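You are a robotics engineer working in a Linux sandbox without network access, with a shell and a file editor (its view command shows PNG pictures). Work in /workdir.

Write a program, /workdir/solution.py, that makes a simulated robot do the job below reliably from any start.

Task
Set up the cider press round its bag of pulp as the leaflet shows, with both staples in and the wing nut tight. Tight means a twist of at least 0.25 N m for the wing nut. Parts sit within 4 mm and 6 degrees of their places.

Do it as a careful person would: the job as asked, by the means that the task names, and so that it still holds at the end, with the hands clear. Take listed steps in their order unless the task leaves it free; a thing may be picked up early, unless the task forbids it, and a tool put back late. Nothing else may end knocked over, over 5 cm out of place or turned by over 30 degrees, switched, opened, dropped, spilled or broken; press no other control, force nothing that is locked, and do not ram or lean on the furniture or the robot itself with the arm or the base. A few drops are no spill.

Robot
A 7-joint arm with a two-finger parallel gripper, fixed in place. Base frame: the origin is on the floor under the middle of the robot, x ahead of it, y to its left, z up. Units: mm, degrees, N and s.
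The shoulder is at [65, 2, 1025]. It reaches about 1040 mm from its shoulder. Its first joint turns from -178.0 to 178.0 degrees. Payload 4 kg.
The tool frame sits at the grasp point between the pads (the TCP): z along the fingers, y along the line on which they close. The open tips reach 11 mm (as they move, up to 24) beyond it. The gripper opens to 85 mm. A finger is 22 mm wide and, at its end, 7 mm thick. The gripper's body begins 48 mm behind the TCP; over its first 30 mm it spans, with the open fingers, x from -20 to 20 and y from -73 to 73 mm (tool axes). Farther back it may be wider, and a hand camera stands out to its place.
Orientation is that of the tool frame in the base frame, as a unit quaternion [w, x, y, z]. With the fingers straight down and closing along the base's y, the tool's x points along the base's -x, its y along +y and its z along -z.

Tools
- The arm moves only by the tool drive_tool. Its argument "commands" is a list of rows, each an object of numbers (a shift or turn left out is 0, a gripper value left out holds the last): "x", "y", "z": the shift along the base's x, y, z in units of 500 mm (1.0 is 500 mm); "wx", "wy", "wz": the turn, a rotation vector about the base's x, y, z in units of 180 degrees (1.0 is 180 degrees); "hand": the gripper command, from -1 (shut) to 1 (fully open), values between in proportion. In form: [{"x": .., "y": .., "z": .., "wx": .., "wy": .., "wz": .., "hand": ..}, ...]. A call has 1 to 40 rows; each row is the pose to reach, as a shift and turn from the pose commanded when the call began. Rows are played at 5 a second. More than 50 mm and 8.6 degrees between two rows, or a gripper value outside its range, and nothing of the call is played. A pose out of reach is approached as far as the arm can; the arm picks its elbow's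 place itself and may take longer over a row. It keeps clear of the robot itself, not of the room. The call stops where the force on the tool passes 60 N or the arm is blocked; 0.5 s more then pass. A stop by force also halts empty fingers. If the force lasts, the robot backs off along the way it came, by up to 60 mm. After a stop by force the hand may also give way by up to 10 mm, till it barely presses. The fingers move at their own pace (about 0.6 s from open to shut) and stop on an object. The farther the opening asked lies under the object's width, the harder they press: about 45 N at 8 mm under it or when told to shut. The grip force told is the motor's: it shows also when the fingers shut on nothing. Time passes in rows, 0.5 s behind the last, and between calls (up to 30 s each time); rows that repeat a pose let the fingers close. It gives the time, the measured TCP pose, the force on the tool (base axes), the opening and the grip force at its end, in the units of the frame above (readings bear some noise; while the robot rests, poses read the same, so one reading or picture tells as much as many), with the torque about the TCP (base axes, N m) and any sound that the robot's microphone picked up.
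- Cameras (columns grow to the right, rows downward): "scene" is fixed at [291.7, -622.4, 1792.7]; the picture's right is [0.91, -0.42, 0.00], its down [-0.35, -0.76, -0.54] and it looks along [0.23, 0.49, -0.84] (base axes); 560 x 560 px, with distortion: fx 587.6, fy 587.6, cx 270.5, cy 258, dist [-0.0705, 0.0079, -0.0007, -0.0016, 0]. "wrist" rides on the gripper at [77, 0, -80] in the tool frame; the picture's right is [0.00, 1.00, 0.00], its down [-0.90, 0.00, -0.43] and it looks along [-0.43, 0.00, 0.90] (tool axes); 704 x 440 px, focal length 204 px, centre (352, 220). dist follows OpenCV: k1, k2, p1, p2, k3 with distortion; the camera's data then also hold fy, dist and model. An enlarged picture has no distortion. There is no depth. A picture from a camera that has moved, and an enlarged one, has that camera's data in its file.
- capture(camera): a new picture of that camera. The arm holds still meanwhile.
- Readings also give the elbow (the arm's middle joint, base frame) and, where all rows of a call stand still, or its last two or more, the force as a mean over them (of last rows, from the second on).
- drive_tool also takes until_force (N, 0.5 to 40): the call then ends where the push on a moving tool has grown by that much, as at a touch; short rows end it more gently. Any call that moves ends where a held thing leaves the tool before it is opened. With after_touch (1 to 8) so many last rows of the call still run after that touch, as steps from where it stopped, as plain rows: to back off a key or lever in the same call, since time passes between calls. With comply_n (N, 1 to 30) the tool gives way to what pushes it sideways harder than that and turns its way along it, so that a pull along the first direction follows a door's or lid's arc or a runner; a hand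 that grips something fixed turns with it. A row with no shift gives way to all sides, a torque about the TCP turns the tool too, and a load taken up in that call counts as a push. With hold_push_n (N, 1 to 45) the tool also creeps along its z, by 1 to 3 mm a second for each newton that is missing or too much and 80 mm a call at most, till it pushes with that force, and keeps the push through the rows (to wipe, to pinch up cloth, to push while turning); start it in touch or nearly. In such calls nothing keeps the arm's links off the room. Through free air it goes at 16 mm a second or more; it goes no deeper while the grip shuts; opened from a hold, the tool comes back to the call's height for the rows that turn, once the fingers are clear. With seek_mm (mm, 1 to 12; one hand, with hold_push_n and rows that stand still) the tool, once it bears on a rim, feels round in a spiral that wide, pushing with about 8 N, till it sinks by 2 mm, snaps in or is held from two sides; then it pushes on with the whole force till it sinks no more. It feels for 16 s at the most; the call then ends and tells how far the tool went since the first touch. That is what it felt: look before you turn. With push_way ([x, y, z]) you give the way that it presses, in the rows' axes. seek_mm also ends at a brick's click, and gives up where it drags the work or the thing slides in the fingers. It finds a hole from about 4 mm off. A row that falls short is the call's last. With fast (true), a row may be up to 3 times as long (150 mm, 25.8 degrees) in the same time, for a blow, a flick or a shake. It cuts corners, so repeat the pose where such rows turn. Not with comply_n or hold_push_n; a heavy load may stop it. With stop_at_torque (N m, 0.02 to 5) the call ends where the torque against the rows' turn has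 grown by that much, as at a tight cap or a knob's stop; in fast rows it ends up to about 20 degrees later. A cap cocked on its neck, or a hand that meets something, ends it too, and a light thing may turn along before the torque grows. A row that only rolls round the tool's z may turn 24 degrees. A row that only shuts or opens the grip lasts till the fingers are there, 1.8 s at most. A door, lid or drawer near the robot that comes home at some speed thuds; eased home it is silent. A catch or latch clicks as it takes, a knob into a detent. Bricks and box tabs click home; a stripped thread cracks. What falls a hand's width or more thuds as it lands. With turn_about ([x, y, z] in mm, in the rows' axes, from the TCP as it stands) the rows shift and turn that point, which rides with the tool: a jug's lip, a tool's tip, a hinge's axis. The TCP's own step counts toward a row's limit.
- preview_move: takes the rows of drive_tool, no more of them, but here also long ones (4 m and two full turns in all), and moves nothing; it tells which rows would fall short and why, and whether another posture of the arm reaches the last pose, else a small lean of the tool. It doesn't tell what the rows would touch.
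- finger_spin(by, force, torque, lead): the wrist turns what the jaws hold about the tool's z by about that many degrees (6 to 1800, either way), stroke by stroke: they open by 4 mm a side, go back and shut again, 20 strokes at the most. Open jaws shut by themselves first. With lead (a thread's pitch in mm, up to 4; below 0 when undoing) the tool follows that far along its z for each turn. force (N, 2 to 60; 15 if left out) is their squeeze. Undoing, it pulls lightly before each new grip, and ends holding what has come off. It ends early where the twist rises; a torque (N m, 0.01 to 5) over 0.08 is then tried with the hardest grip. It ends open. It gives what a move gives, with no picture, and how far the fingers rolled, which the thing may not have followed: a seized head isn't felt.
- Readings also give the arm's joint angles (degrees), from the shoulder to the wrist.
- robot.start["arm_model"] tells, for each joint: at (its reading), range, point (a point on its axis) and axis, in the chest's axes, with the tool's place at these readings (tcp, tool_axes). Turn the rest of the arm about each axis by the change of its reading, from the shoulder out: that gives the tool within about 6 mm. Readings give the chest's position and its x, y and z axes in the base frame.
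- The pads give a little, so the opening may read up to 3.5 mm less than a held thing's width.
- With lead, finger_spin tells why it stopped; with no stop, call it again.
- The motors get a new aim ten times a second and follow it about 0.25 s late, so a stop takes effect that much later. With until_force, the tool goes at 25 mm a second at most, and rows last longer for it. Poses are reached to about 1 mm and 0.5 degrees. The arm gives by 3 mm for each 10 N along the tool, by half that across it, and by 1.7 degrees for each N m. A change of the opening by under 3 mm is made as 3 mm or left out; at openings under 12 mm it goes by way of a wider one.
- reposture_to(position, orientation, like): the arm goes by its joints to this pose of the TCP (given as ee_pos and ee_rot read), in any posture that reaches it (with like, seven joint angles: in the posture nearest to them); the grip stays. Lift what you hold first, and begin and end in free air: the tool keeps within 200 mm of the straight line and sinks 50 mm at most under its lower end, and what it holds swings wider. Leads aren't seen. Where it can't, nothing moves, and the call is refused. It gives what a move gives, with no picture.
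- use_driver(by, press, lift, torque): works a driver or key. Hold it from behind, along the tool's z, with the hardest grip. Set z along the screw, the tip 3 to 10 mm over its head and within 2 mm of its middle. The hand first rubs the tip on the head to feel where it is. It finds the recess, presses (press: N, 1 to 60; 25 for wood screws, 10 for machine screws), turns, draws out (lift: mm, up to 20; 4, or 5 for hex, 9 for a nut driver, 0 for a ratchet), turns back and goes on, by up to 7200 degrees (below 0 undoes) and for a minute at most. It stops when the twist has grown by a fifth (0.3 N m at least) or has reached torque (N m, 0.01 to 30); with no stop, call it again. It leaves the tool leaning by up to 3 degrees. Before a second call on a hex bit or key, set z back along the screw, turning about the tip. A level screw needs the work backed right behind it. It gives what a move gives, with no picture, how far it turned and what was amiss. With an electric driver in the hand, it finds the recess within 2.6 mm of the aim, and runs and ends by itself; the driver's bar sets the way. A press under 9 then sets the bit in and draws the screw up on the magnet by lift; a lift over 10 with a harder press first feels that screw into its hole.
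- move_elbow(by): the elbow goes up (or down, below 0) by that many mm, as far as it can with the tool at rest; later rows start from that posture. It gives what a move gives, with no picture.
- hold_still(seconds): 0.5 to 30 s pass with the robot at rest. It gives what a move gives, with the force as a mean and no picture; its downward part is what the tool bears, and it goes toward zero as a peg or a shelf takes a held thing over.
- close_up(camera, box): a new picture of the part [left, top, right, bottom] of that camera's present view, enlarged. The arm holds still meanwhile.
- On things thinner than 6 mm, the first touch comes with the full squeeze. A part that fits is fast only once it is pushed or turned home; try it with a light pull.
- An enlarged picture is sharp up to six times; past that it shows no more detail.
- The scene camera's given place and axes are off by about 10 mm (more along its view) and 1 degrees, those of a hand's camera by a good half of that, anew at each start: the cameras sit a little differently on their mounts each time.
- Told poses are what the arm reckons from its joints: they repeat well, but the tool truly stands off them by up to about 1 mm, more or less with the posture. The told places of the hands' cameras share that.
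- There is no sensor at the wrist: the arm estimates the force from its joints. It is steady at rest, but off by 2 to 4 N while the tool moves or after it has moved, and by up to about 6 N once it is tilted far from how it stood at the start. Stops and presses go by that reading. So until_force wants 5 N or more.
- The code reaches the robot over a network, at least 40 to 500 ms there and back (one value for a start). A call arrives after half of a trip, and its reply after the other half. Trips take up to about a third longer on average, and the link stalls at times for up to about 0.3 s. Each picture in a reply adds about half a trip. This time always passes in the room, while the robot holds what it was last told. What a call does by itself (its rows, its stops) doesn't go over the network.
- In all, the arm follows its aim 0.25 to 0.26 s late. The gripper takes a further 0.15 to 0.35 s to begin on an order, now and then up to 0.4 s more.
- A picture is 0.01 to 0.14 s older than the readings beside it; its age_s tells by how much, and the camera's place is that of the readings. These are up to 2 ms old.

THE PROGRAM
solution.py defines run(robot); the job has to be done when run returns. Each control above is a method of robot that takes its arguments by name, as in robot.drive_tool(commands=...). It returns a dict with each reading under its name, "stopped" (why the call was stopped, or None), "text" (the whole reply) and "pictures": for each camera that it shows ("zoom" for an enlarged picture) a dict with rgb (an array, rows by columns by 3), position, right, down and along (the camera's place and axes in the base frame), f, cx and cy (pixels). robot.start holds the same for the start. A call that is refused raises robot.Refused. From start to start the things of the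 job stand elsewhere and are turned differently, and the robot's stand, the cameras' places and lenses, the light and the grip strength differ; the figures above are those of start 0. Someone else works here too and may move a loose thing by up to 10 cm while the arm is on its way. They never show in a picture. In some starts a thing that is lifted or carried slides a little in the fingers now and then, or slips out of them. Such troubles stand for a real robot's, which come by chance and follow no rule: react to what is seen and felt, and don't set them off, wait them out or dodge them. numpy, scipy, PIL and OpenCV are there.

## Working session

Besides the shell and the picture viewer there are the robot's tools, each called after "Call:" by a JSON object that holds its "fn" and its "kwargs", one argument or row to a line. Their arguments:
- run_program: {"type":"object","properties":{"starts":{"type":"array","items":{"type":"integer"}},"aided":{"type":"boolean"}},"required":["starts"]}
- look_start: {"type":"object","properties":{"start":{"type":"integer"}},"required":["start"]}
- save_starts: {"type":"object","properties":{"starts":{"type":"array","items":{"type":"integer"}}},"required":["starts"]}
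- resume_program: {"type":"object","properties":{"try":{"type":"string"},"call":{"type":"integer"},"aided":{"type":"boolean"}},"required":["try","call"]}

Start 0 reads:
time: 0.0
ee_pos: [375.4, 23.9, 1195.8]
ee_rot: [0.0, 0.001, 1.0, 0.0]
contact_force: [0.0, 0.0, 0.0]
torque: [0.0, 0.0, 0.0]
finger_gap: 85.2
gripper_force: 0.0
joint angles: [115.2, -27.6, 69.0, 79.5, 27.2, 109.0, 140.8]
elbow: [149.1, -168.0, 1400.1]
chest position: [-0.2, -0.1, 1024.8]
chest axes: [[1.0, -0.0004, 0.0], [0.0004, 1.0, 0.0], [0.0, 0.0, 1.0]]
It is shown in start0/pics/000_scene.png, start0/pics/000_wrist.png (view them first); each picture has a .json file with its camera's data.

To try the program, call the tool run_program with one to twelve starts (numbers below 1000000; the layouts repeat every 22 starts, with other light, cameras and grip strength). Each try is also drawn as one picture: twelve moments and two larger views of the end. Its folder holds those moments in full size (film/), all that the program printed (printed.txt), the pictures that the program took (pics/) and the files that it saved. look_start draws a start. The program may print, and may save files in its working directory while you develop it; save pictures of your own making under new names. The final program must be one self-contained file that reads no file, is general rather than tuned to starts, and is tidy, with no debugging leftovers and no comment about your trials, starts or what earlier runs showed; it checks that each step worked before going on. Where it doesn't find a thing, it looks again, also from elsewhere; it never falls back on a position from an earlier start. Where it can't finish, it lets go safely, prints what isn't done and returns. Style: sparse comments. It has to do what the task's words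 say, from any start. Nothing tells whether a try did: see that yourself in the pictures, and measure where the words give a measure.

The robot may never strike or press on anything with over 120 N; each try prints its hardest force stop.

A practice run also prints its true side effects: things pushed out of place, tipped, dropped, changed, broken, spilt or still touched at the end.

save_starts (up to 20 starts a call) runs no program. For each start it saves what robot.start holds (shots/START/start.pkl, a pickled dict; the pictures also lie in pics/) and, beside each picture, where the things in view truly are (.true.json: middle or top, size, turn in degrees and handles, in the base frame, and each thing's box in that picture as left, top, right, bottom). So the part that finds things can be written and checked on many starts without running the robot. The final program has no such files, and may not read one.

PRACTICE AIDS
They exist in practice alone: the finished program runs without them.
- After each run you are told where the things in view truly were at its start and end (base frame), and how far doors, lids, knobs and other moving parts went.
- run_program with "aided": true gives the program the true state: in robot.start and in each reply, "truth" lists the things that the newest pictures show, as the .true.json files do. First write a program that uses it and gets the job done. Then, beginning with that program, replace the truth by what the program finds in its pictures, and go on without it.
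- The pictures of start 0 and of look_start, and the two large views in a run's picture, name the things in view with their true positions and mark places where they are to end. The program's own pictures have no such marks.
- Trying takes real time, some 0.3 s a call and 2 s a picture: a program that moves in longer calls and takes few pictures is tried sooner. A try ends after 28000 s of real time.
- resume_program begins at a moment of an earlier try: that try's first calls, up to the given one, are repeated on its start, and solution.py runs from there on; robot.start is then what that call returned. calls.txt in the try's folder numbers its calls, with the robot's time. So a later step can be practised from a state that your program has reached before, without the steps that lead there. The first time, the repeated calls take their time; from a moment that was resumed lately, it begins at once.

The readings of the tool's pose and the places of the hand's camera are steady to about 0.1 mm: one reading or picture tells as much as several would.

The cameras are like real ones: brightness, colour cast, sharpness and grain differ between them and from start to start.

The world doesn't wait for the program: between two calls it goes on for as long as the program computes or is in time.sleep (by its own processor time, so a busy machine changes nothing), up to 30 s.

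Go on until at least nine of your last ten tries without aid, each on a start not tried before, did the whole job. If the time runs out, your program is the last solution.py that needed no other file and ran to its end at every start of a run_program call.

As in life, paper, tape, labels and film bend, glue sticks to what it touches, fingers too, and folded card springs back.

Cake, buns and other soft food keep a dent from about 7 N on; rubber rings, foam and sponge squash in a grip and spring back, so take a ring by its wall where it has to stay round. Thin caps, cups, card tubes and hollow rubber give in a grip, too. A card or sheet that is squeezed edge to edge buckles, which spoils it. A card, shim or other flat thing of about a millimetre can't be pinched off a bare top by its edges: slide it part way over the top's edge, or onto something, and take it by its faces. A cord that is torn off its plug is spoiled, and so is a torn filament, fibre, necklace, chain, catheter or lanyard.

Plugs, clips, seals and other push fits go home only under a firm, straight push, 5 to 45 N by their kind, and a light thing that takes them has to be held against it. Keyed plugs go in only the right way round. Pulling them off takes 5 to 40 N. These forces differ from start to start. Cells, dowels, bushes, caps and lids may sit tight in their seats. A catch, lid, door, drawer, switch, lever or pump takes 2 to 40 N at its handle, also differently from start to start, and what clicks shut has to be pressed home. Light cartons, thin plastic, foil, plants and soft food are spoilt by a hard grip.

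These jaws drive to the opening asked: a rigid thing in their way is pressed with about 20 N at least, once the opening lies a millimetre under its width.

```bash
cd /workdir && ls -laR . | head -50 && cat start0/pics/*.json && nproc && free -g && python3 -c "import cv2, scipy, numpy; print(cv2.__version__, scipy.__version__, numpy.__version__)"
```

```text
.:
total 16
drwxr-xr-x  4 agent agent 4096 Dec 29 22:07 .
drwxr-xr-x 22 root  root  4096 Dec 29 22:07 ..
drwxr-xr-x  2 agent agent 4096 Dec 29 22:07 pics
drwxr-xr-x  3 agent agent 4096 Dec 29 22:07 start0

./pics:
total 8
drwxr-xr-x 2 agent agent 4096 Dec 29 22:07 .
drwxr-xr-x 4 agent agent 4096 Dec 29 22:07 ..

./start0:
total 12
drwxr-xr-x 3 agent agent 4096 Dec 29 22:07 .
drwxr-xr-x 4 agent agent 4096 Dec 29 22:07 ..
drwxr-xr-x 2 agent agent 4096 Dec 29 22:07 pics

./start0/pics:
total 904
drwxr-xr-x 2 agent agent   4096 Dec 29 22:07 .
drwxr-xr-x 3 agent agent   4096 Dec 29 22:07 ..
-rw-r--r-- 1 agent agent    277 Jan  1  1970 000_scene.json
-rw-r--r-- 1 agent agent 509052 Jan  1  1970 000_scene.png
-rw-r--r-- 1 agent agent    194 Jan  1  1970 000_wrist.json
-rw-r--r-- 1 agent agent 394954 Jan  1  1970 000_wrist.png
{"position": [291.7, -622.4, 1792.7], "right": [0.9095, -0.4158, 0.0], "down": [-0.3492, -0.7638, -0.5428], "along": [0.2257, 0.4937, -0.8398], "f": 587.6, "cx": 270.5, "cy": 258.0, "fy": 587.6, "dist": [-0.0705, 0.0079, -0.0007, -0.0016, 0], "model": "radial", "age_s": 0.076}{"position": [299.2, 24.7, 1276.5], "right": [0.0019, 1.0, -0.0012], "down": [0.9026, -0.0012, 0.4305], "along": [0.4305, -0.0019, -0.9026], "f": 204.3, "cx": 352.0, "cy": 220.0, "age_s": 0.037}2
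               total        used        free      shared  buff/cache   available
Mem:               3           0           3           0           0           3
Swap:              0           0           0
4.12.0 1.16.1 2.3.5
```

View /workdir/start0/pics/000_scene.png

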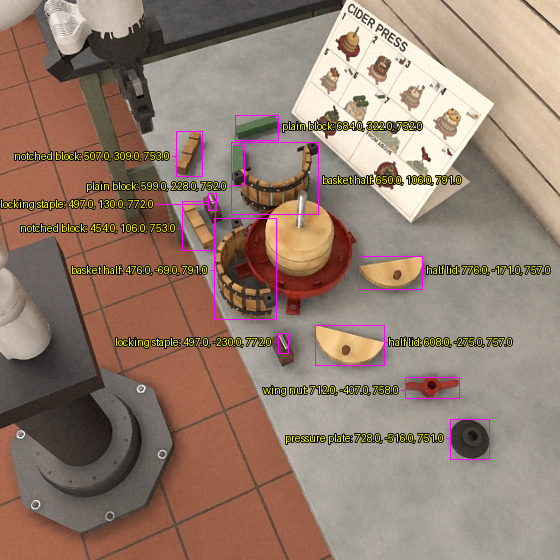

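View /workdir/start0/pics/000_wrist.png

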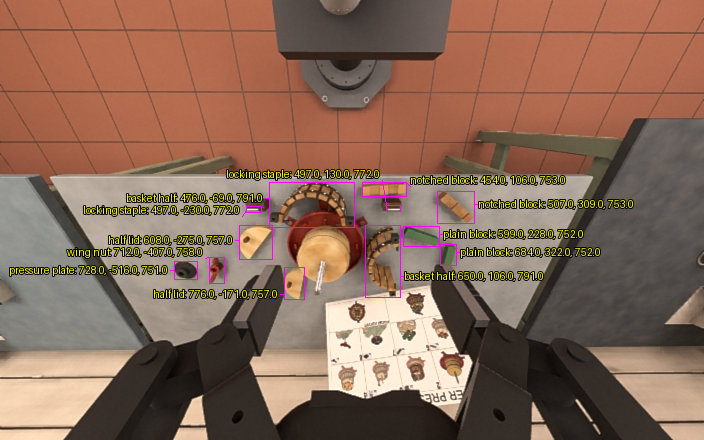

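Call:
{"fn": "save_starts", "kwargs": {
  "starts": [0,1,2,3,4,5,6,7,8,9,10,11,12,13,14,15,16,17,18,19]
}}

```text
shots/0: start.pkl, pics/000_scene.true.json, pics/000_wrist.true.json
shots/1: start.pkl, pics/000_scene.true.json, pics/000_wrist.true.json
shots/2: start.pkl, pics/000_scene.true.json, pics/000_wrist.true.json
shots/3: start.pkl, pics/000_scene.true.json, pics/000_wrist.true.json
shots/4: start.pkl, pics/000_scene.true.json, pics/000_wrist.true.json
shots/5: start.pkl, pics/000_scene.true.json, pics/000_wrist.true.json
shots/6: start.pkl, pics/000_scene.true.json, pics/000_wrist.true.json
shots/7: start.pkl, pics/000_scene.true.json, pics/000_wrist.true.json
shots/8: start.pkl, pics/000_scene.true.json, pics/000_wrist.true.json
shots/9: start.pkl, pics/000_scene.true.json, pics/000_wrist.true.json
shots/10: start.pkl, pics/000_scene.true.json, pics/000_wrist.true.json
shots/11: start.pkl, pics/000_scene.true.json, pics/000_wrist.true.json
shots/12: start.pkl, pics/000_scene.true.json, pics/000_wrist.true.json
shots/13: start.pkl, pics/000_scene.true.json, pics/000_wrist.true.json
shots/14: start.pkl, pics/000_scene.true.json, pics/000_wrist.true.json
shots/15: start.pkl, pics/000_scene.true.json, pics/000_wrist.true.json
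shots/16: start.pkl, pics/000_scene.true.json, pics/000_wrist.true.json
shots/17: start.pkl, pics/000_scene.true.json, pics/000_wrist.true.json
shots/18: start.pkl, pics/000_scene.true.json, pics/000_wrist.true.json
shots/19: start.pkl, pics/000_scene.true.json, pics/000_wrist.true.json
```

```bash
cd /workdir && ls -R . | head -60
```

```text
.:
pics
shots
start0

./pics:

./shots:
0
1
10
11
12
13
14
15
16
17
18
19
2
3
4
5
6
7
8
9

./shots/0:
pics
start.pkl

./shots/0/pics:
000_scene.json
000_scene.png
000_scene.true.json
000_wrist.json
000_wrist.png
000_wrist.true.json

./shots/1:
pics
start.pkl

./shots/1/pics:
000_scene.json
000_scene.png
000_scene.true.json
000_wrist.json
000_wrist.png
000_wrist.true.json

./shots/10:
pics
start.pkl

./shots/10/pics:
000_scene.json
000_scene.png
```

```bash
cd /workdir && cat shots/0/pics/000_scene.true.json; echo; python3 -c "
import pickle
d=pickle.load(open('shots/0/start.pkl','rb'))
for k,v in d.items():
    if k=='pictures':
        for c,p in v.items(): print(c,{a:(b.shape if a=='rgb' else b) for a,b in p.items()})
    else: print(k,':',v)
"
```

```text
{"time_s": 0.0, "things": [{"name": "basket half", "centre": [476.0, -69.0, 791.0], "size": [77.0, 198.0, 102.0], "yaw": 176.0, "tilt": 0, "foot_top_z": [740.0, 842.0], "box": [214, 218, 276, 319]}, {"name": "locking staple", "centre": [497.0, -230.0, 772.0], "size": [32.0, 8.0, 52.0], "yaw": -90.0, "tilt": 0, "foot_top_z": [746.0, 798.0], "box": [278, 333, 288, 353]}, {"name": "half lid", "centre": [776.0, -171.0, 757.0], "size": [58.0, 134.0, 34.0], "yaw": -104.0, "tilt": 0, "foot_top_z": [740.0, 774.0], "box": [359, 256, 422, 289]}, {"name": "notched block", "centre": [454.0, 106.0, 753.0], "size": [112.0, 24.0, 26.0], "yaw": -87.0, "tilt": 0, "foot_top_z": [740.0, 766.0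], "box": [182, 201, 215, 250]}, {"name": "plain block", "centre": [599.0, 228.0, 752.0], "size": [104.0, 24.0, 24.0], "yaw": 70.0, "tilt": 0, "foot_top_z": [740.0, 764.0], "box": [233, 145, 244, 185]}, {"name": "basket half", "centre": [650.0, 106.0, 791.0], "size": [77.0, 198.0, 102.0], "yaw": -87.0, "tilt": 0, "foot_top_z": [740.0, 842.0], "box": [231, 142, 318, 214]}, {"name": "locking staple", "centre": [497.0, 130.0, 772.0], "size": [32.0, 8.0, 52.0], "yaw": -90.0, "tilt": 0, "foot_top_z": [746.0, 798.0], "box": [208, 193, 216, 210]}, {"name": "half lid", "centre": [608.0, -275.0, 757.0], "size": [58.0, 134.0, 34.0], "yaw": -130.0, "tilt": 0, "foot_top_z": [740.0, 774.0], "box": [315, 325, 384, 365]}, {"name": "notched block", "centre": [507.0, 309.0, 753.0], "size": [112.0, 24.0, 26.0], "yaw": -128.0, "tilt": 0, "foot_top_z": [740.0, 766.0], "box": [176, 131, 202, 176]}, {"name": "plain block", "centre": [684.0, 322.0, 752.0], "size": [104.0, 24.0, 24.0], "yaw": -1.0, "tilt": 0, "foot_top_z": [740.0, 764.0], "box": [235, 115, 278, 140]}, {"name": "pressure plate", "centre": [728.0, -516.0, 751.0], "size": [68.0, 68.0, 22.0], "yaw": 108.0, "tilt": 0, "foot_top_z": [740.0, 762.0], "box": [450, 419, 489, 459]}, {"name": "wing nut", "centre": [712.0, -407.0, 758.0], "size": [96.0, 32.0, 36.0], "yaw": -22.0, "tilt": 0, "foot_top_z": [740.0, 776.0], "box": [405, 377, 459, 398]}]}
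stopped : None
text : time: 0.0
ee_pos: [375.4, 23.9, 1195.8]
ee_rot: [0.0, 0.001, 1.0, 0.0]
contact_force: [0.0, 0.0, 0.0]
torque: [0.0, 0.0, 0.0]
finger_gap: 85.2
gripper_force: 0.0
joint angles: [115.2, -27.6, 69.0, 79.5, 27.2, 109.0, 140.8]
elbow: [149.1, -168.0, 1400.1]
chest position: [-0.2, -0.1, 1024.8]
chest axes: [[1.0, -0.0004, 0.0], [0.0004, 1.0, 0.0], [0.0, 0.0, 1.0]]
time : 0.0
ee_pos : [375.4, 23.9, 1195.8]
ee_rot : [0.0, 0.001, 1.0, 0.0]
contact_force : [0.0, 0.0, 0.0]
torque : [0.0, 0.0, 0.0]
finger_gap : 85.2
gripper_force : 0.0
joint angles : [115.2, -27.6, 69.0, 79.5, 27.2, 109.0, 140.8]
elbow : [149.1, -168.0, 1400.1]
chest position : [-0.2, -0.1, 1024.8]
chest axes : [[1.0, -0.0004, 0.0], [0.0004, 1.0, 0.0], [0.0, 0.0, 1.0]]
scene {'position': array([ 291.7, -622.4, 1792.7]), 'right': array([ 0.9095, -0.4158,  0.    ]), 'down': array([-0.3492, -0.7638, -0.5428]), 'along': array([ 0.2257,  0.4937, -0.8398]), 'f': 587.6, 'cx': 270.5, 'cy': 258.0, 'fy': 587.6, 'dist': array([-0.0705,  0.0079, -0.0007, -0.0016,  0.    ]), 'model': 'radial', 'age_s': 0.076, 'rgb': (560, 560, 3)}
wrist {'position': array([ 299.2,   24.7, 1276.5]), 'right': array([ 0.0019,  1.    , -0.0012]), 'down': array([ 0.9026, -0.0012,  0.4305]), 'along': array([ 0.4305, -0.0019, -0.9026]), 'f': 204.3, 'cx': 352.0, 'cy': 220.0, 'age_s': 0.037, 'rgb': (440, 704, 3)}
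arm_model : {'at': [115.23, -27.6, 69.01, 79.47, 27.21, 109.0, 140.77], 'range': [[-175.0, 175.0], [-126.0, 126.0], [-175.0, 175.0], [2.0, 145.0], [-175.0, 175.0], [-117.0, 117.0], [-175.0, 175.0]], 'point': [[60.0, 0.0, -128.4], [64.9, 2.3, 0.0], [112.2, -83.2, 186.4], [149.4, -167.5, 375.6], [297.9, -39.3, 446.2], [375.5, 24.1, 480.6], [375.3, 24.2, 313.1]], 'axis': [[0.0, 0.0, 1.0], [-0.9046, -0.4262, 0.0], [-0.1975, 0.4191, -0.8862], [-0.6768, 0.5957, 0.4325], [-0.7334, -0.5971, -0.3251], [-0.6314, 0.7754, 0.0002], [0.0005, 0.0002, 1.0]], 'slides': [False, False, False, False, False, False, False], 'tcp': [375.3, 24.2, 171.1], 'tool_axes': [[-1.0, 0.0014, 0.0005], [0.0014, 1.0, -0.0002], [-0.0005, -0.0002, -1.0]]}
```

```bash
cd /workdir && python3 -c "
from PIL import Image
for part in range(2):
    W=Image.new('RGB',(560*3,560*3))
    for i in range(9):
        W.paste(Image.open(f'shots/{i+part*9}/pics/000_scene.png').convert('RGB'),((i%3)*560,(i//3)*560))
    W.save(f'/tmp/m{part}.png')
"
```

```text
(no output)
```

View /tmp/m0.png

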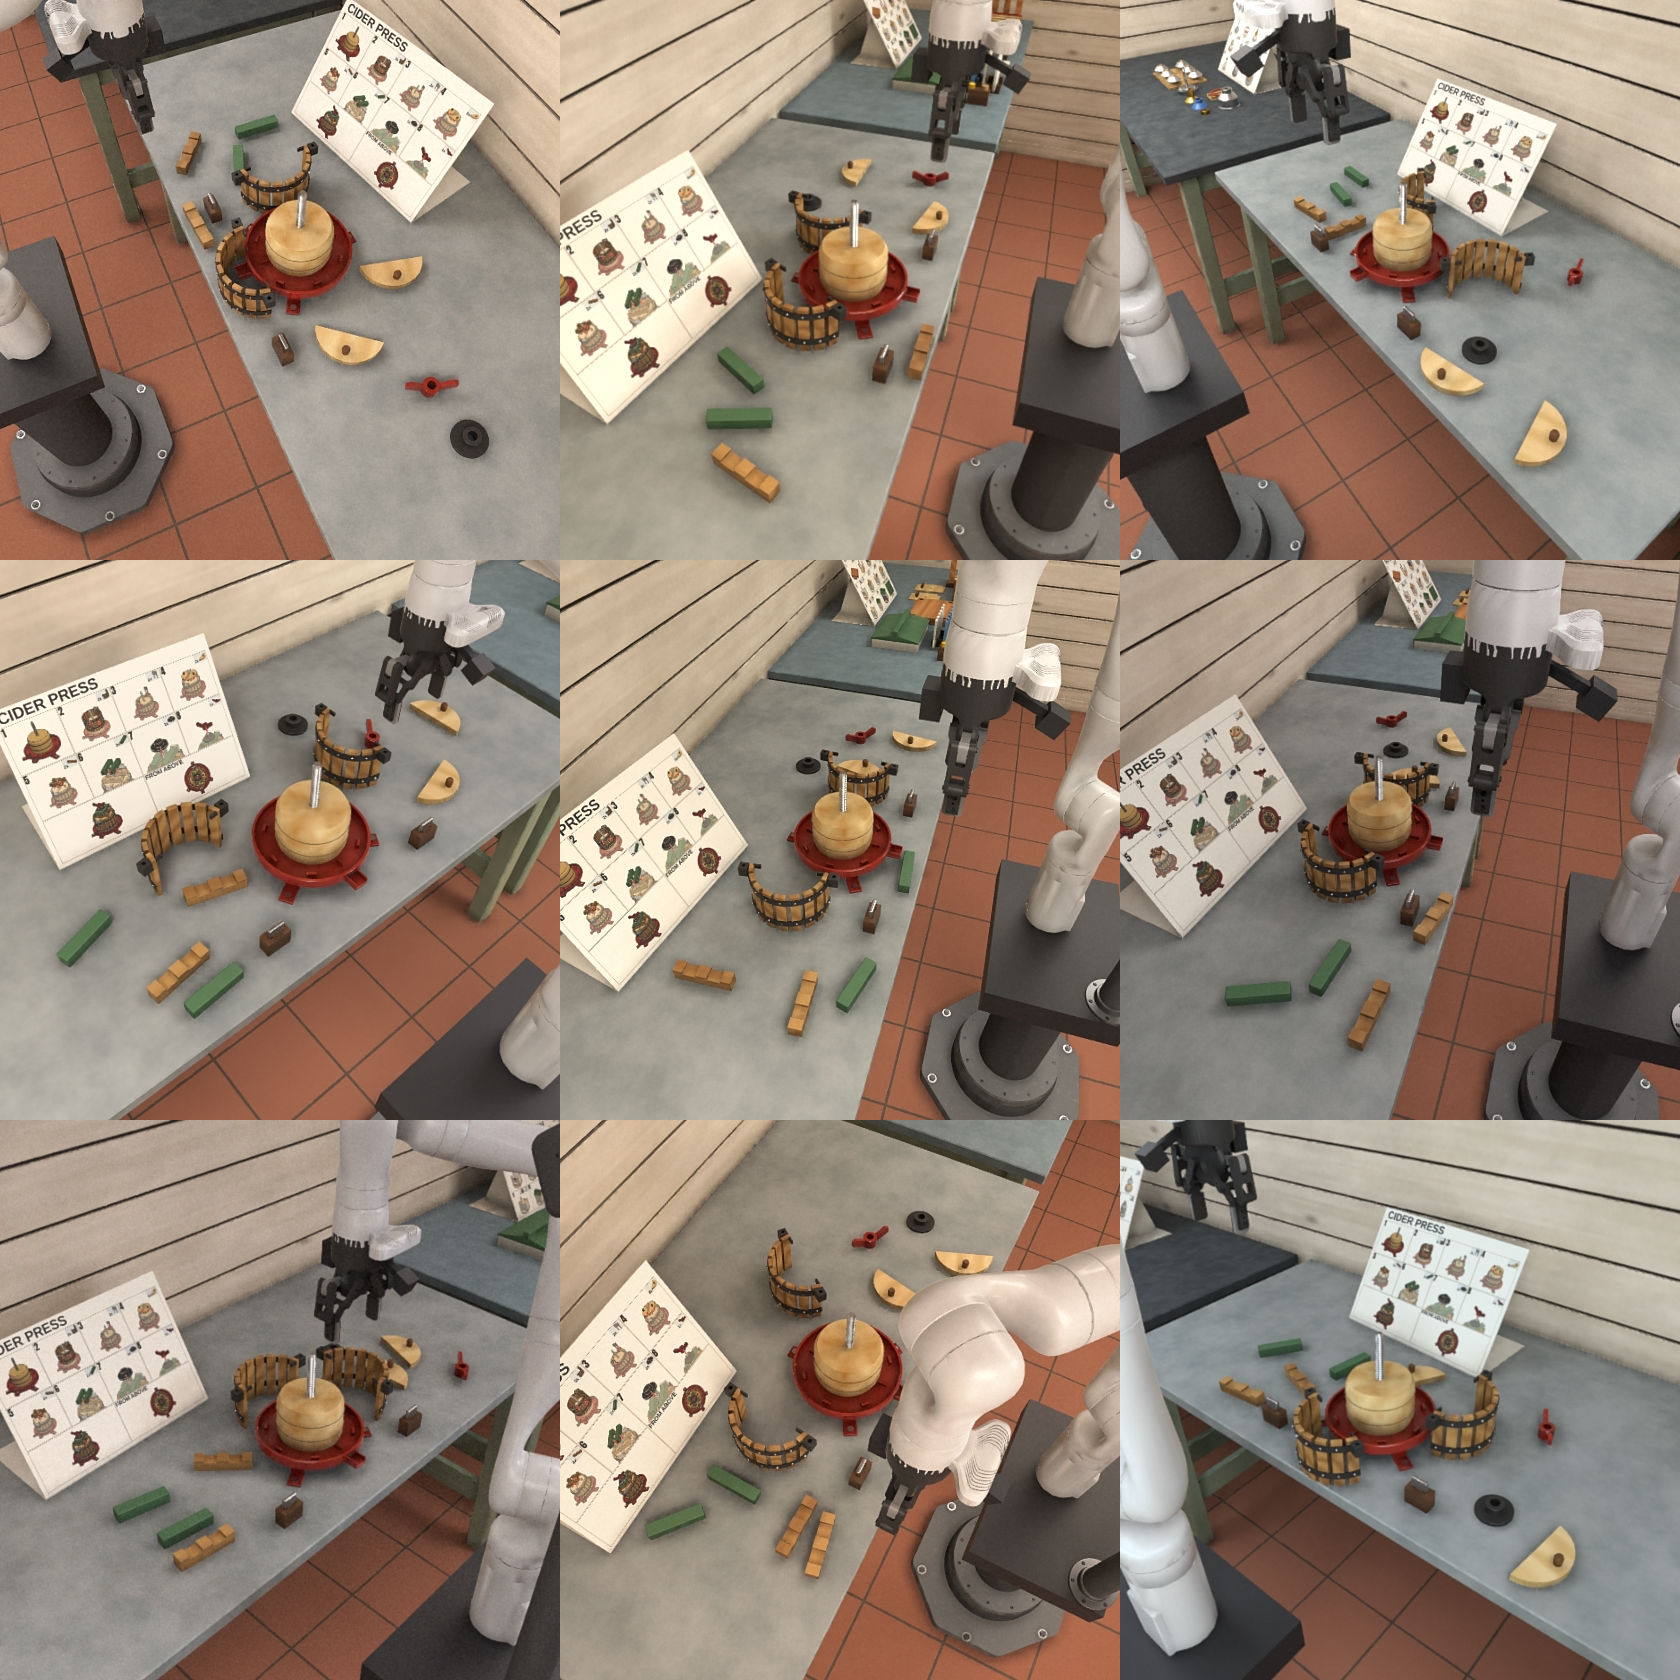

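View /tmp/m1.png

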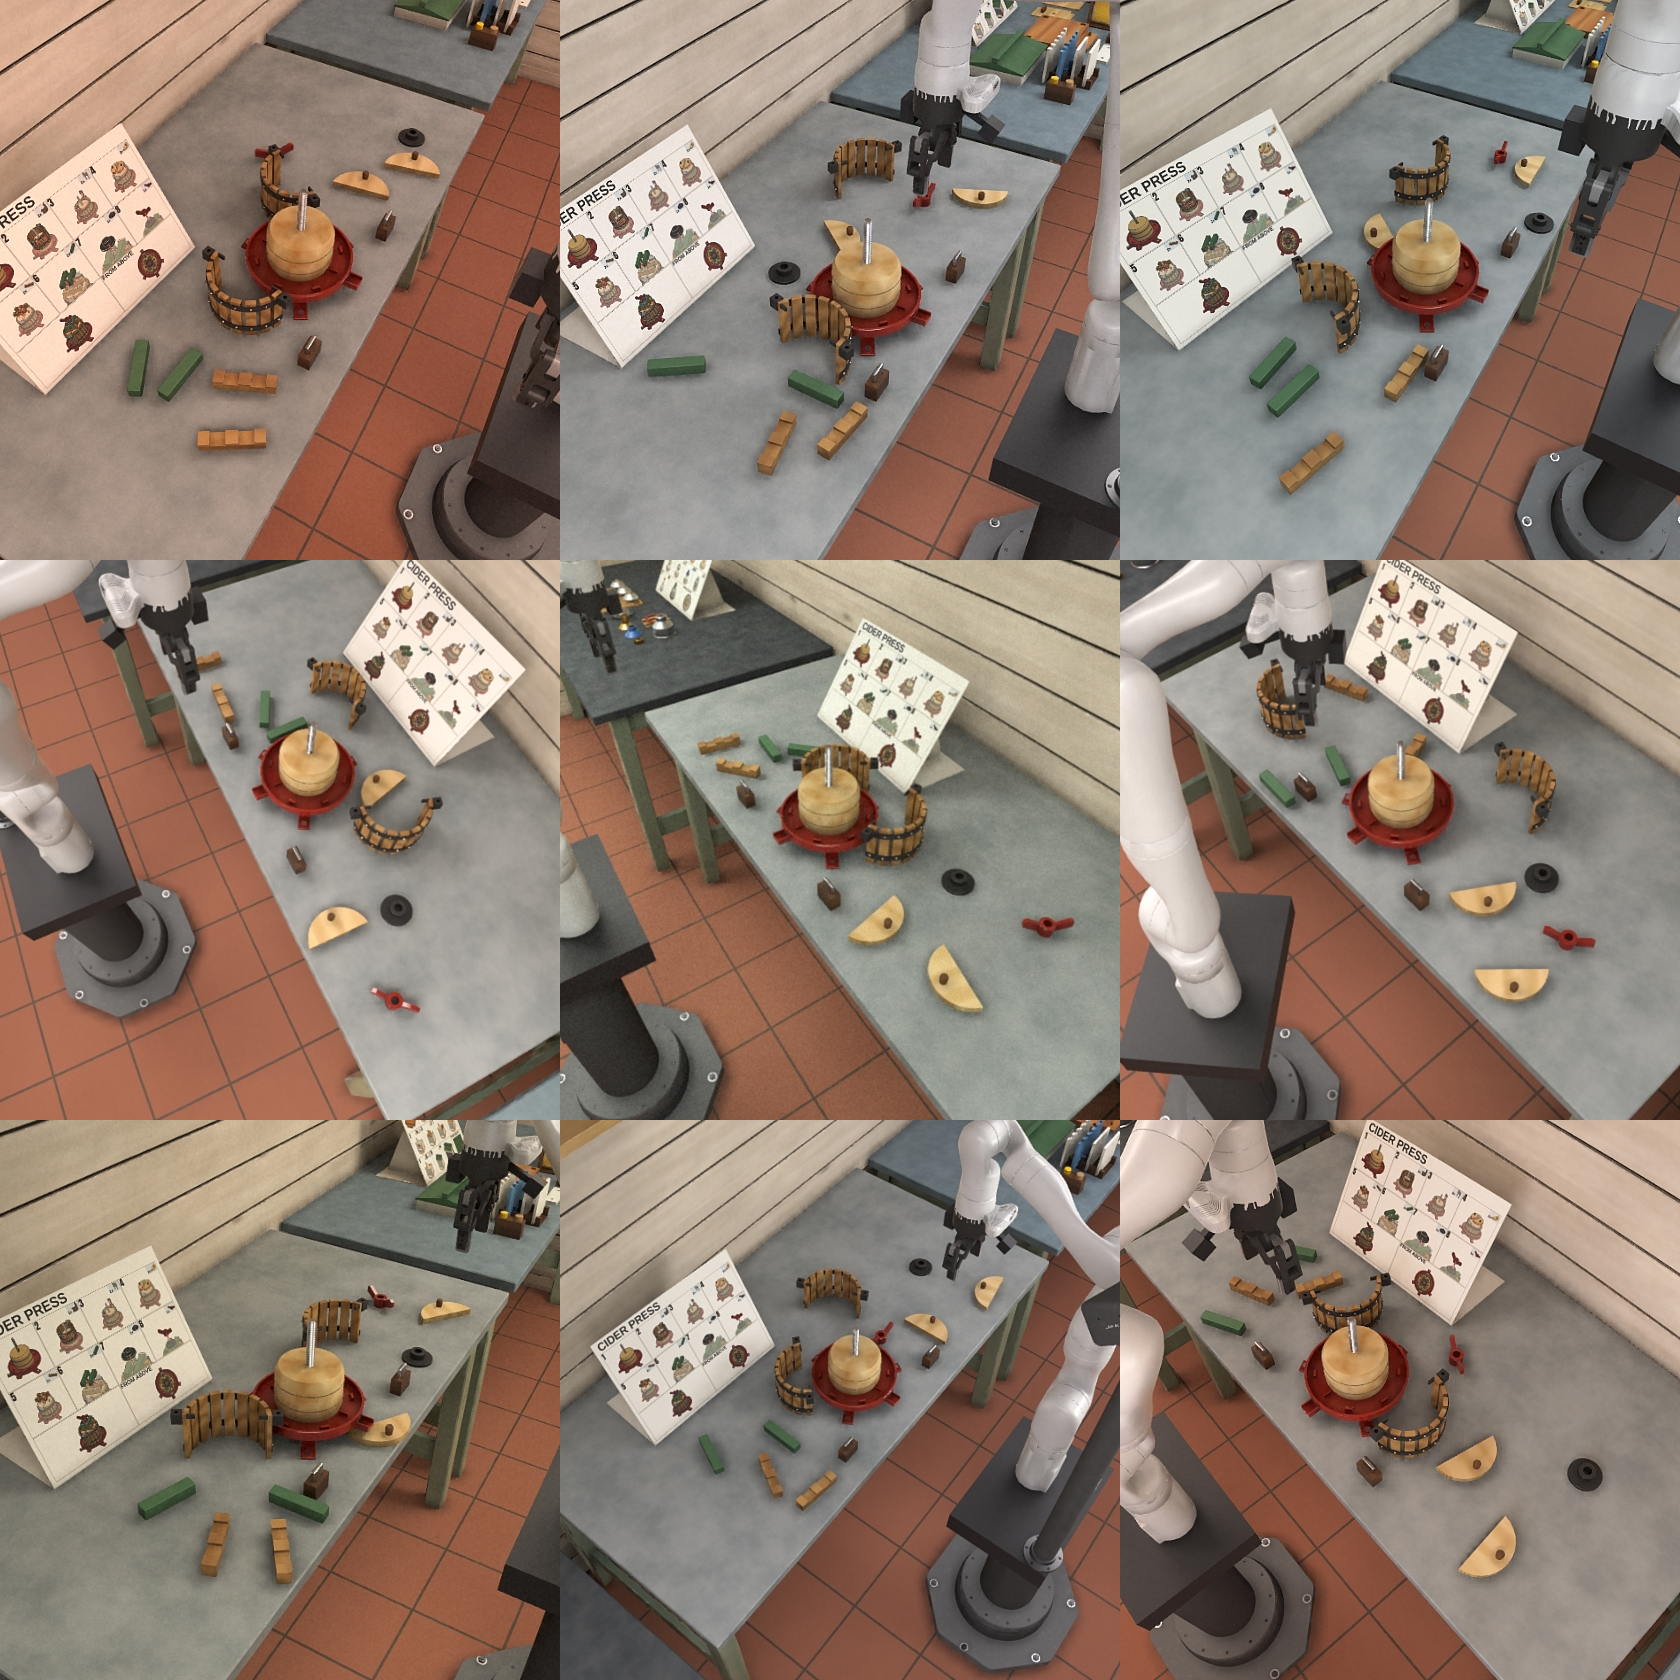

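```bash
cd /workdir && python3 -c "
import pickle,json
for s in range(20):
    d=pickle.load(open(f'shots/{s}/start.pkl','rb'))
    print(s,d['ee_pos'],d['ee_rot'],d['joint angles'],d['chest position'],d['chest axes'][0], 'wf',d['wrist']['f'] if 'wrist' in d else d['pictures']['wrist']['f'])
    T={}
    for c in ('scene','wrist'):
        for t in json.load(open(f'shots/{s}/pics/000_{c}.true.json'))['things']:
            T[(t['name'],tuple(t['centre']))]=t
    print('    ',' | '.join(f\"{k[0].split()[0][:3]}{k[0].split()[1][:3]} {k[1][0]:.0f},{k[1][1]:.0f},{k[1][2]:.0f} {t['yaw']:.0f}\" for k,t in sorted(T.items())))
    if s in (1,2,3): print({k[0]:t['size'] for k,t in T.items()})
"
```

```text
0 [375.4, 23.9, 1195.8] [0.0, 0.001, 1.0, 0.0] [115.2, -27.6, 69.0, 79.5, 27.2, 109.0, 140.8] [-0.2, -0.1, 1024.8] [1.0, -0.0004, 0.0] wf 204.3
     bashal 476,-69,791 176 | bashal 650,106,791 -87 | hallid 608,-275,757 -130 | hallid 776,-171,757 -104 | locsta 497,-230,772 -90 | locsta 497,130,772 -90 | notblo 454,106,753 -87 | notblo 507,309,753 -128 | plablo 599,228,752 70 | plablo 684,322,752 -1 | prepla 728,-516,751 108 | winnut 712,-407,758 -22
1 [353.7, 127.6, 1143.7] [-0.001, 0.0, 1.0, 0.0] [12.4, 1.2, -11.1, 87.4, 0.2, 91.5, 156.5] [-0.1, -0.0, 1024.8] [1.0, 0.0, 0.0] wf 204.3
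     bashal 582,192,791 66 | bashal 627,-72,791 83 | hallid 413,-253,757 170 | hallid 671,-410,757 0 | locsta 397,-130,772 -90 | locsta 397,230,772 -90 | notblo 343,170,753 92 | notblo 528,492,753 -14 | plablo 581,410,752 -158 | plablo 628,320,752 155 | prepla 728,-225,751 143 | winnut 465,-429,758 -163
{'basket half': [77.0, 198.0, 102.0], 'locking staple': [32.0, 8.0, 52.0], 'half lid': [58.0, 134.0, 34.0], 'notched block': [112.0, 24.0, 26.0], 'plain block': [104.0, 24.0, 24.0], 'pressure plate': [68.0, 68.0, 22.0], 'wing nut': [96.0, 32.0, 36.0]}
2 [340.2, -160.6, 1212.4] [0.0, 0.0, 1.0, 0.0] [-7.5, 1.9, 23.9, 74.1, -0.8, 104.1, -148.8] [0.1, 0.1, 1024.7] [1.0, -0.0004, 0.0] wf 204.3
     bashal 712,-161,791 60 | bashal 757,139,791 150 | hallid 474,-317,757 -168 | hallid 525,-517,757 -69 | locsta 497,-180,772 -90 | locsta 497,180,772 -90 | notblo 551,329,753 -81 | notblo 584,200,753 -179 | plablo 661,351,752 -98 | plablo 753,412,752 -90 | prepla 574,-304,751 -80 | winnut 901,-275,758 -157
{'basket half': [77.0, 198.0, 102.0], 'locking staple': [32.0, 8.0, 52.0], 'half lid': [58.0, 134.0, 34.0], 'notched block': [112.0, 24.0, 26.0], 'plain block': [104.0, 24.0, 24.0], 'pressure plate': [68.0, 68.0, 22.0], 'wing nut': [96.0, 32.0, 36.0]}
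3 [456.7, -70.8, 1119.6] [0.0, 0.0, 1.0, 0.0] [13.0, 12.7, 30.6, 79.9, -6.4, 89.2, -162.9] [0.1, -0.2, 1024.7] [1.0, -0.0004, 0.0] wf 204.3
     bashal 685,-183,791 91 | bashal 697,208,791 9 | hallid 513,-320,757 -163 | hallid 670,-492,757 -86 | locsta 447,-180,772 -90 | locsta 447,180,772 -90 | notblo 497,336,753 99 | notblo 595,196,753 -106 | plablo 438,309,752 -85 | plablo 646,424,752 -71 | prepla 855,-204,751 -68 | winnut 702,-300,758 -32
{'basket half': [77.0, 198.0, 102.0], 'locking staple': [32.0, 8.0, 52.0], 'half lid': [58.0, 134.0, 34.0], 'notched block': [112.0, 24.0, 26.0], 'plain block': [104.0, 24.0, 24.0], 'pressure plate': [68.0, 68.0, 22.0], 'wing nut': [96.0, 32.0, 36.0]}
4 [281.5, 249.3, 1215.3] [0.0, 0.0, 1.0, 0.0] [48.7, 4.0, 0.6, 71.2, 0.0, 104.8, 131.9] [-0.1, 0.1, 1024.7] [1.0, -0.0004, 0.0] wf 204.3
     bashal 542,-236,791 88 | bashal 564,162,791 99 | hallid 453,-513,757 82 | hallid 549,-347,757 -104 | locsta 397,-230,772 -90 | locsta 397,130,772 -90 | notblo 463,338,753 -85 | notblo 653,345,753 -176 | plablo 359,-19,752 -84 | plablo 385,275,752 -104 | prepla 699,-324,751 -105 | winnut 598,-490,758 45
5 [317.0, 274.1, 1209.3] [0.0, 0.001, 1.0, 0.0] [47.3, 9.8, 0.8, 65.6, -0.2, 104.6, 133.4] [-0.2, -0.1, 1024.7] [1.0, -0.0004, 0.0] wf 204.3
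     bashal 582,-248,791 92 | bashal 614,50,791 73 | hallid 514,-540,757 31 | hallid 558,-353,757 -82 | locsta 447,-280,772 -90 | locsta 447,80,772 -90 | notblo 401,81,753 76 | notblo 449,301,753 86 | plablo 542,237,752 -98 | plablo 633,321,752 23 | prepla 641,-467,751 56 | winnut 695,-604,758 42
6 [375.5, 25.4, 1161.6] [0.0, 0.001, 1.0, 0.0] [114.1, -29.7, 68.2, 86.4, 28.2, 103.7, 138.3] [-0.1, -0.1, 1024.8] [1.0, -0.0004, 0.0] wf 204.3
     bashal 590,-291,791 -90 | bashal 725,-118,791 -1 | hallid 603,-406,757 -87 | hallid 629,-509,757 -111 | locsta 447,-280,772 -90 | locsta 447,80,772 -90 | notblo 495,239,753 84 | notblo 636,70,753 -133 | plablo 553,232,752 -98 | plablo 655,253,752 -102 | prepla 746,-379,751 -169 | winnut 482,-526,758 -49
7 [300.0, 298.3, 1119.4] [0.001, 0.0, 1.0, 0.0] [50.8, 9.4, -0.3, 82.6, 0.1, 88.0, 128.9] [-0.2, 0.0, 1024.9] [1.0, -0.0004, 0.0] wf 204.3
     bashal 585,214,791 82 | bashal 719,-127,791 55 | hallid 408,-385,757 112 | hallid 517,-232,757 77 | locsta 397,-180,772 -90 | locsta 397,180,772 -90 | notblo 401,329,753 -78 | notblo 453,320,753 -90 | plablo 594,305,752 179 | plablo 649,414,752 51 | prepla 550,-466,751 164 | winnut 630,-347,758 58
8 [344.3, 152.1, 1209.3] [0.001, 0.0, 1.0, 0.0] [27.5, 2.3, -0.5, 74.2, 0.1, 103.5, 152.0] [0.1, -0.1, 1024.9] [1.0, 0.0, 0.0] wf 204.3
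     bashal 416,71,791 160 | bashal 639,-114,791 -91 | hallid 464,-367,757 -99 | hallid 740,99,757 60 | locsta 447,-130,772 -90 | locsta 447,230,772 -90 | notblo 464,353,753 -85 | notblo 569,283,753 -109 | plablo 638,420,752 147 | plablo 682,234,752 170 | prepla 509,-241,751 165 | winnut 744,-224,758 -149
9 [201.4, 317.3, 1196.7] [-0.001, 0.0, 1.0, -0.001] [71.0, 5.3, 6.0, 73.3, -0.6, 101.6, 114.9] [0.0, 0.1, 1024.8] [1.0, -0.0004, 0.0] wf 204.3
     bashal 662,164,791 83 | bashal 730,-129,791 57 | hallid 522,-420,757 -78 | hallid 598,-295,757 -82 | locsta 497,-180,772 -90 | locsta 497,180,772 -90 | notblo 533,389,753 -148 | notblo 570,286,753 -156 | plablo 678,330,752 -92 | plablo 751,357,752 -61 | prepla 562,-517,751 -83 | winnut 829,-276,758 -134
10 [369.3, 73.9, 1147.6] [0.001, 0.001, 1.0, 0.0] [118.2, -24.8, 72.3, 89.0, 23.9, 98.2, 136.0] [-0.1, -0.1, 1024.7] [1.0, -0.0004, 0.0] wf 204.3
     bashal 528,146,791 -105 | bashal 741,-390,791 -30 | hallid 448,-459,757 114 | hallid 656,-173,757 -131 | locsta 397,-180,772 -90 | locsta 397,180,772 -90 | notblo 402,295,753 -96 | notblo 484,370,753 -79 | plablo 488,239,752 -1 | plablo 737,318,752 -145 | prepla 713,-8,751 -112 | winnut 564,-389,758 85
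11 [266.6, 265.2, 1198.9] [0.0, -0.001, 1.0, 0.0] [54.5, 3.8, 2.9, 74.6, -0.2, 101.7, 128.5] [-0.2, 0.1, 1024.8] [1.0, -0.0004, 0.0] wf 204.3
     bashal 668,220,791 -118 | bashal 696,-223,791 168 | hallid 517,-429,757 1 | hallid 715,-15,757 51 | locsta 447,-130,772 -90 | locsta 447,230,772 -90 | notblo 485,270,753 87 | notblo 533,491,753 -105 | plablo 638,399,752 -98 | plablo 704,371,752 -91 | prepla 419,-247,751 -95 | winnut 595,-442,758 -85
12 [376.4, -18.3, 1196.8] [0.001, 0.001, 1.0, 0.001] [105.0, -24.8, 71.4, 79.3, 24.6, 107.3, 152.4] [-0.1, -0.0, 1024.9] [1.0, -0.0004, 0.0] wf 204.3
     bashal 717,-268,791 -108 | bashal 801,118,791 12 | hallid 504,-385,757 89 | hallid 759,-138,757 106 | locsta 497,-230,772 -90 | locsta 497,130,772 -90 | notblo 522,392,753 178 | notblo 523,241,753 -94 | plablo 612,178,752 63 | plablo 634,94,752 3 | prepla 640,-418,751 -58 | winnut 537,-575,758 131
13 [290.4, 239.9, 1119.5] [0.0, 0.001, 1.0, 0.0] [45.5, 2.5, -0.4, 90.4, 0.0, 87.1, 134.0] [-0.1, 0.2, 1024.9] [1.0, 0.0, 0.0] wf 204.3
     bashal 705,62,791 59 | bashal 707,-194,791 -72 | hallid 547,-342,757 -77 | hallid 566,-499,757 167 | locsta 497,-230,772 -90 | locsta 497,130,772 -90 | notblo 532,245,753 129 | notblo 538,374,753 -7 | plablo 642,280,752 -95 | plablo 719,214,752 -46 | prepla 743,-337,751 -121 | winnut 798,-519,758 146
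14 [244.2, 286.7, 1202.0] [0.001, 0.0, 1.0, 0.002] [62.0, 4.3, 5.6, 73.3, -0.5, 102.2, 123.5] [-0.1, 0.1, 1024.8] [1.0, 0.0002, 0.0] wf 204.3
     bashal 59,698,791 -152 | bashal 632,485,791 26 | hallid 542,224,757 -75 | hallid 590,50,757 -86 | locsta 153,479,772 -45 | locsta 408,224,772 -45 | notblo 202,808,753 156 | notblo 373,597,753 -115 | plablo 90,479,752 134 | plablo 214,554,752 -64 | prepla 653,290,751 136 | winnut 694,148,758 -15
15 [374.3, -34.7, 1154.3] [0.0, 0.001, 1.0, 0.0] [-122.9, -31.3, -67.6, 85.0, -30.0, 105.8, -130.3] [0.2, 0.0, 1024.6] [1.0, 0.0, 0.0] wf 204.3
     bashal 694,207,791 -59 | bashal 701,-177,791 -12 | hallid 457,28,757 147 | hallid 538,-469,757 -36 | locsta 497,-130,772 -90 | locsta 497,230,772 -90 | notblo 474,386,753 126 | notblo 569,428,753 -67 | plablo 503,281,752 2 | plablo 698,388,752 -108 | prepla 509,-253,751 180 | winnut 679,-427,758 -28
16 [372.3, -57.3, 1207.9] [0.001, 0.002, 1.0, 0.0] [4.0, 1.1, 15.2, 75.7, -0.3, 103.1, -169.1] [-0.2, -0.1, 1024.8] [1.0, -0.0004, 0.0] wf 204.3
     bashal 669,173,791 50 | bashal 772,-137,791 -67 | hallid 461,-438,757 10 | hallid 513,-229,757 -90 | locsta 447,-130,772 -90 | locsta 447,230,772 -90 | notblo 440,360,753 -97 | notblo 550,396,753 150 | plablo 600,296,752 177 | plablo 702,439,752 -24 | prepla 662,-405,751 55 | winnut 594,-109,758 -93
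17 [376.6, -9.2, 1198.2] [0.001, 0.001, 1.0, 0.0] [108.6, -26.7, 69.7, 79.0, 26.5, 108.8, 148.0] [-0.1, -0.0, 1024.8] [1.0, 0.0, 0.0] wf 204.3
     bashal 528,-181,791 -87 | bashal 605,129,791 -114 | hallid 465,-449,757 -85 | hallid 561,-299,757 -101 | locsta 397,-180,772 -90 | locsta 397,180,772 -90 | notblo 484,357,753 -69 | notblo 615,266,753 -17 | plablo 382,321,752 117 | plablo 637,390,752 -58 | prepla 712,-459,751 -149 | winnut 712,-98,758 59
18 [267.1, 265.1, 1119.4] [0.0, 0.001, 1.0, 0.0] [50.9, 3.1, -0.9, 89.8, 0.0, 87.1, 128.0] [-0.0, -0.0, 1024.8] [1.0, -0.0004, 0.0] wf 204.3
     bashal 650,156,791 75 | bashal 715,-150,791 90 | hallid 481,-264,757 -72 | hallid 657,-444,757 -98 | locsta 447,-180,772 -90 | locsta 447,180,772 -90 | notblo 449,444,753 177 | notblo 501,243,753 -87 | plablo 625,408,752 160 | plablo 742,276,752 170 | prepla 527,-397,751 -157 | winnut 727,60,758 -177
19 [474.6, 40.5, 1120.1] [0.001, 0.0, 1.0, 0.001] [-36.8, 27.5, -71.1, 75.2, 26.0, 94.6, 150.2] [-0.0, -0.1, 1024.8] [1.0, 0.0, 0.0] wf 204.3
     bashal 543,115,791 86 | bashal 665,-217,791 -21 | hallid 448,-458,757 115 | hallid 511,-248,757 6 | locsta 397,-230,772 -90 | locsta 397,130,772 -90 | notblo 353,225,753 -101 | notblo 432,290,753 57 | plablo 382,56,752 43 | plablo 544,290,752 141 | prepla 605,-431,751 112 | winnut 387,-327,758 -72
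```

Call:
{"fn": "look_start", "kwargs": {
  "start": 3
}}

```text
time: 0.0
ee_pos: [456.7, -70.8, 1119.6]
ee_rot: [0.0, 0.0, 1.0, 0.0]
contact_force: [0.0, 0.0, 0.0]
torque: [0.0, 0.0, 0.0]
finger_gap: 85.2
gripper_force: 0.1
joint angles: [13.0, 12.7, 30.6, 79.9, -6.4, 89.2, -162.9]
elbow: [154.1, 15.0, 1435.0]
chest position: [0.1, -0.2, 1024.7]
chest axes: [[1.0, -0.0004, 0.0], [0.0004, 1.0, 0.0], [0.0, 0.0, 1.0]]
pictures: runs/002_start3/pics/000_scene.png, runs/002_start3/pics/000_wrist.png
```

Call:
{"fn": "save_starts", "kwargs": {
  "starts": [20,21,22,23,24,25,26,27,28,29,30,31,32,33,34,35,36,37,38,39]
}}

```text
shots/20: start.pkl, pics/000_scene.true.json, pics/000_wrist.true.json
shots/21: start.pkl, pics/000_scene.true.json, pics/000_wrist.true.json
shots/22: start.pkl, pics/000_scene.true.json, pics/000_wrist.true.json
shots/23: start.pkl, pics/000_scene.true.json, pics/000_wrist.true.json
shots/24: start.pkl, pics/000_scene.true.json, pics/000_wrist.true.json
shots/25: start.pkl, pics/000_scene.true.json, pics/000_wrist.true.json
shots/26: start.pkl, pics/000_scene.true.json, pics/000_wrist.true.json
shots/27: start.pkl, pics/000_scene.true.json, pics/000_wrist.true.json
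shots/28: start.pkl, pics/000_scene.true.json, pics/000_wrist.true.json
shots/29: start.pkl, pics/000_scene.true.json, pics/000_wrist.true.json
shots/30: start.pkl, pics/000_scene.true.json, pics/000_wrist.true.json
shots/31: start.pkl, pics/000_scene.true.json, pics/000_wrist.true.json
shots/32: start.pkl, pics/000_scene.true.json, pics/000_wrist.true.json
shots/33: start.pkl, pics/000_scene.true.json, pics/000_wrist.true.json
shots/34: start.pkl, pics/000_scene.true.json, pics/000_wrist.true.json
shots/35: start.pkl, pics/000_scene.true.json, pics/000_wrist.true.json
shots/36: start.pkl, pics/000_scene.true.json, pics/000_wrist.true.json
shots/37: start.pkl, pics/000_scene.true.json, pics/000_wrist.true.json
shots/38: start.pkl, pics/000_scene.true.json, pics/000_wrist.true.json
shots/39: start.pkl, pics/000_scene.true.json, pics/000_wrist.true.json
```

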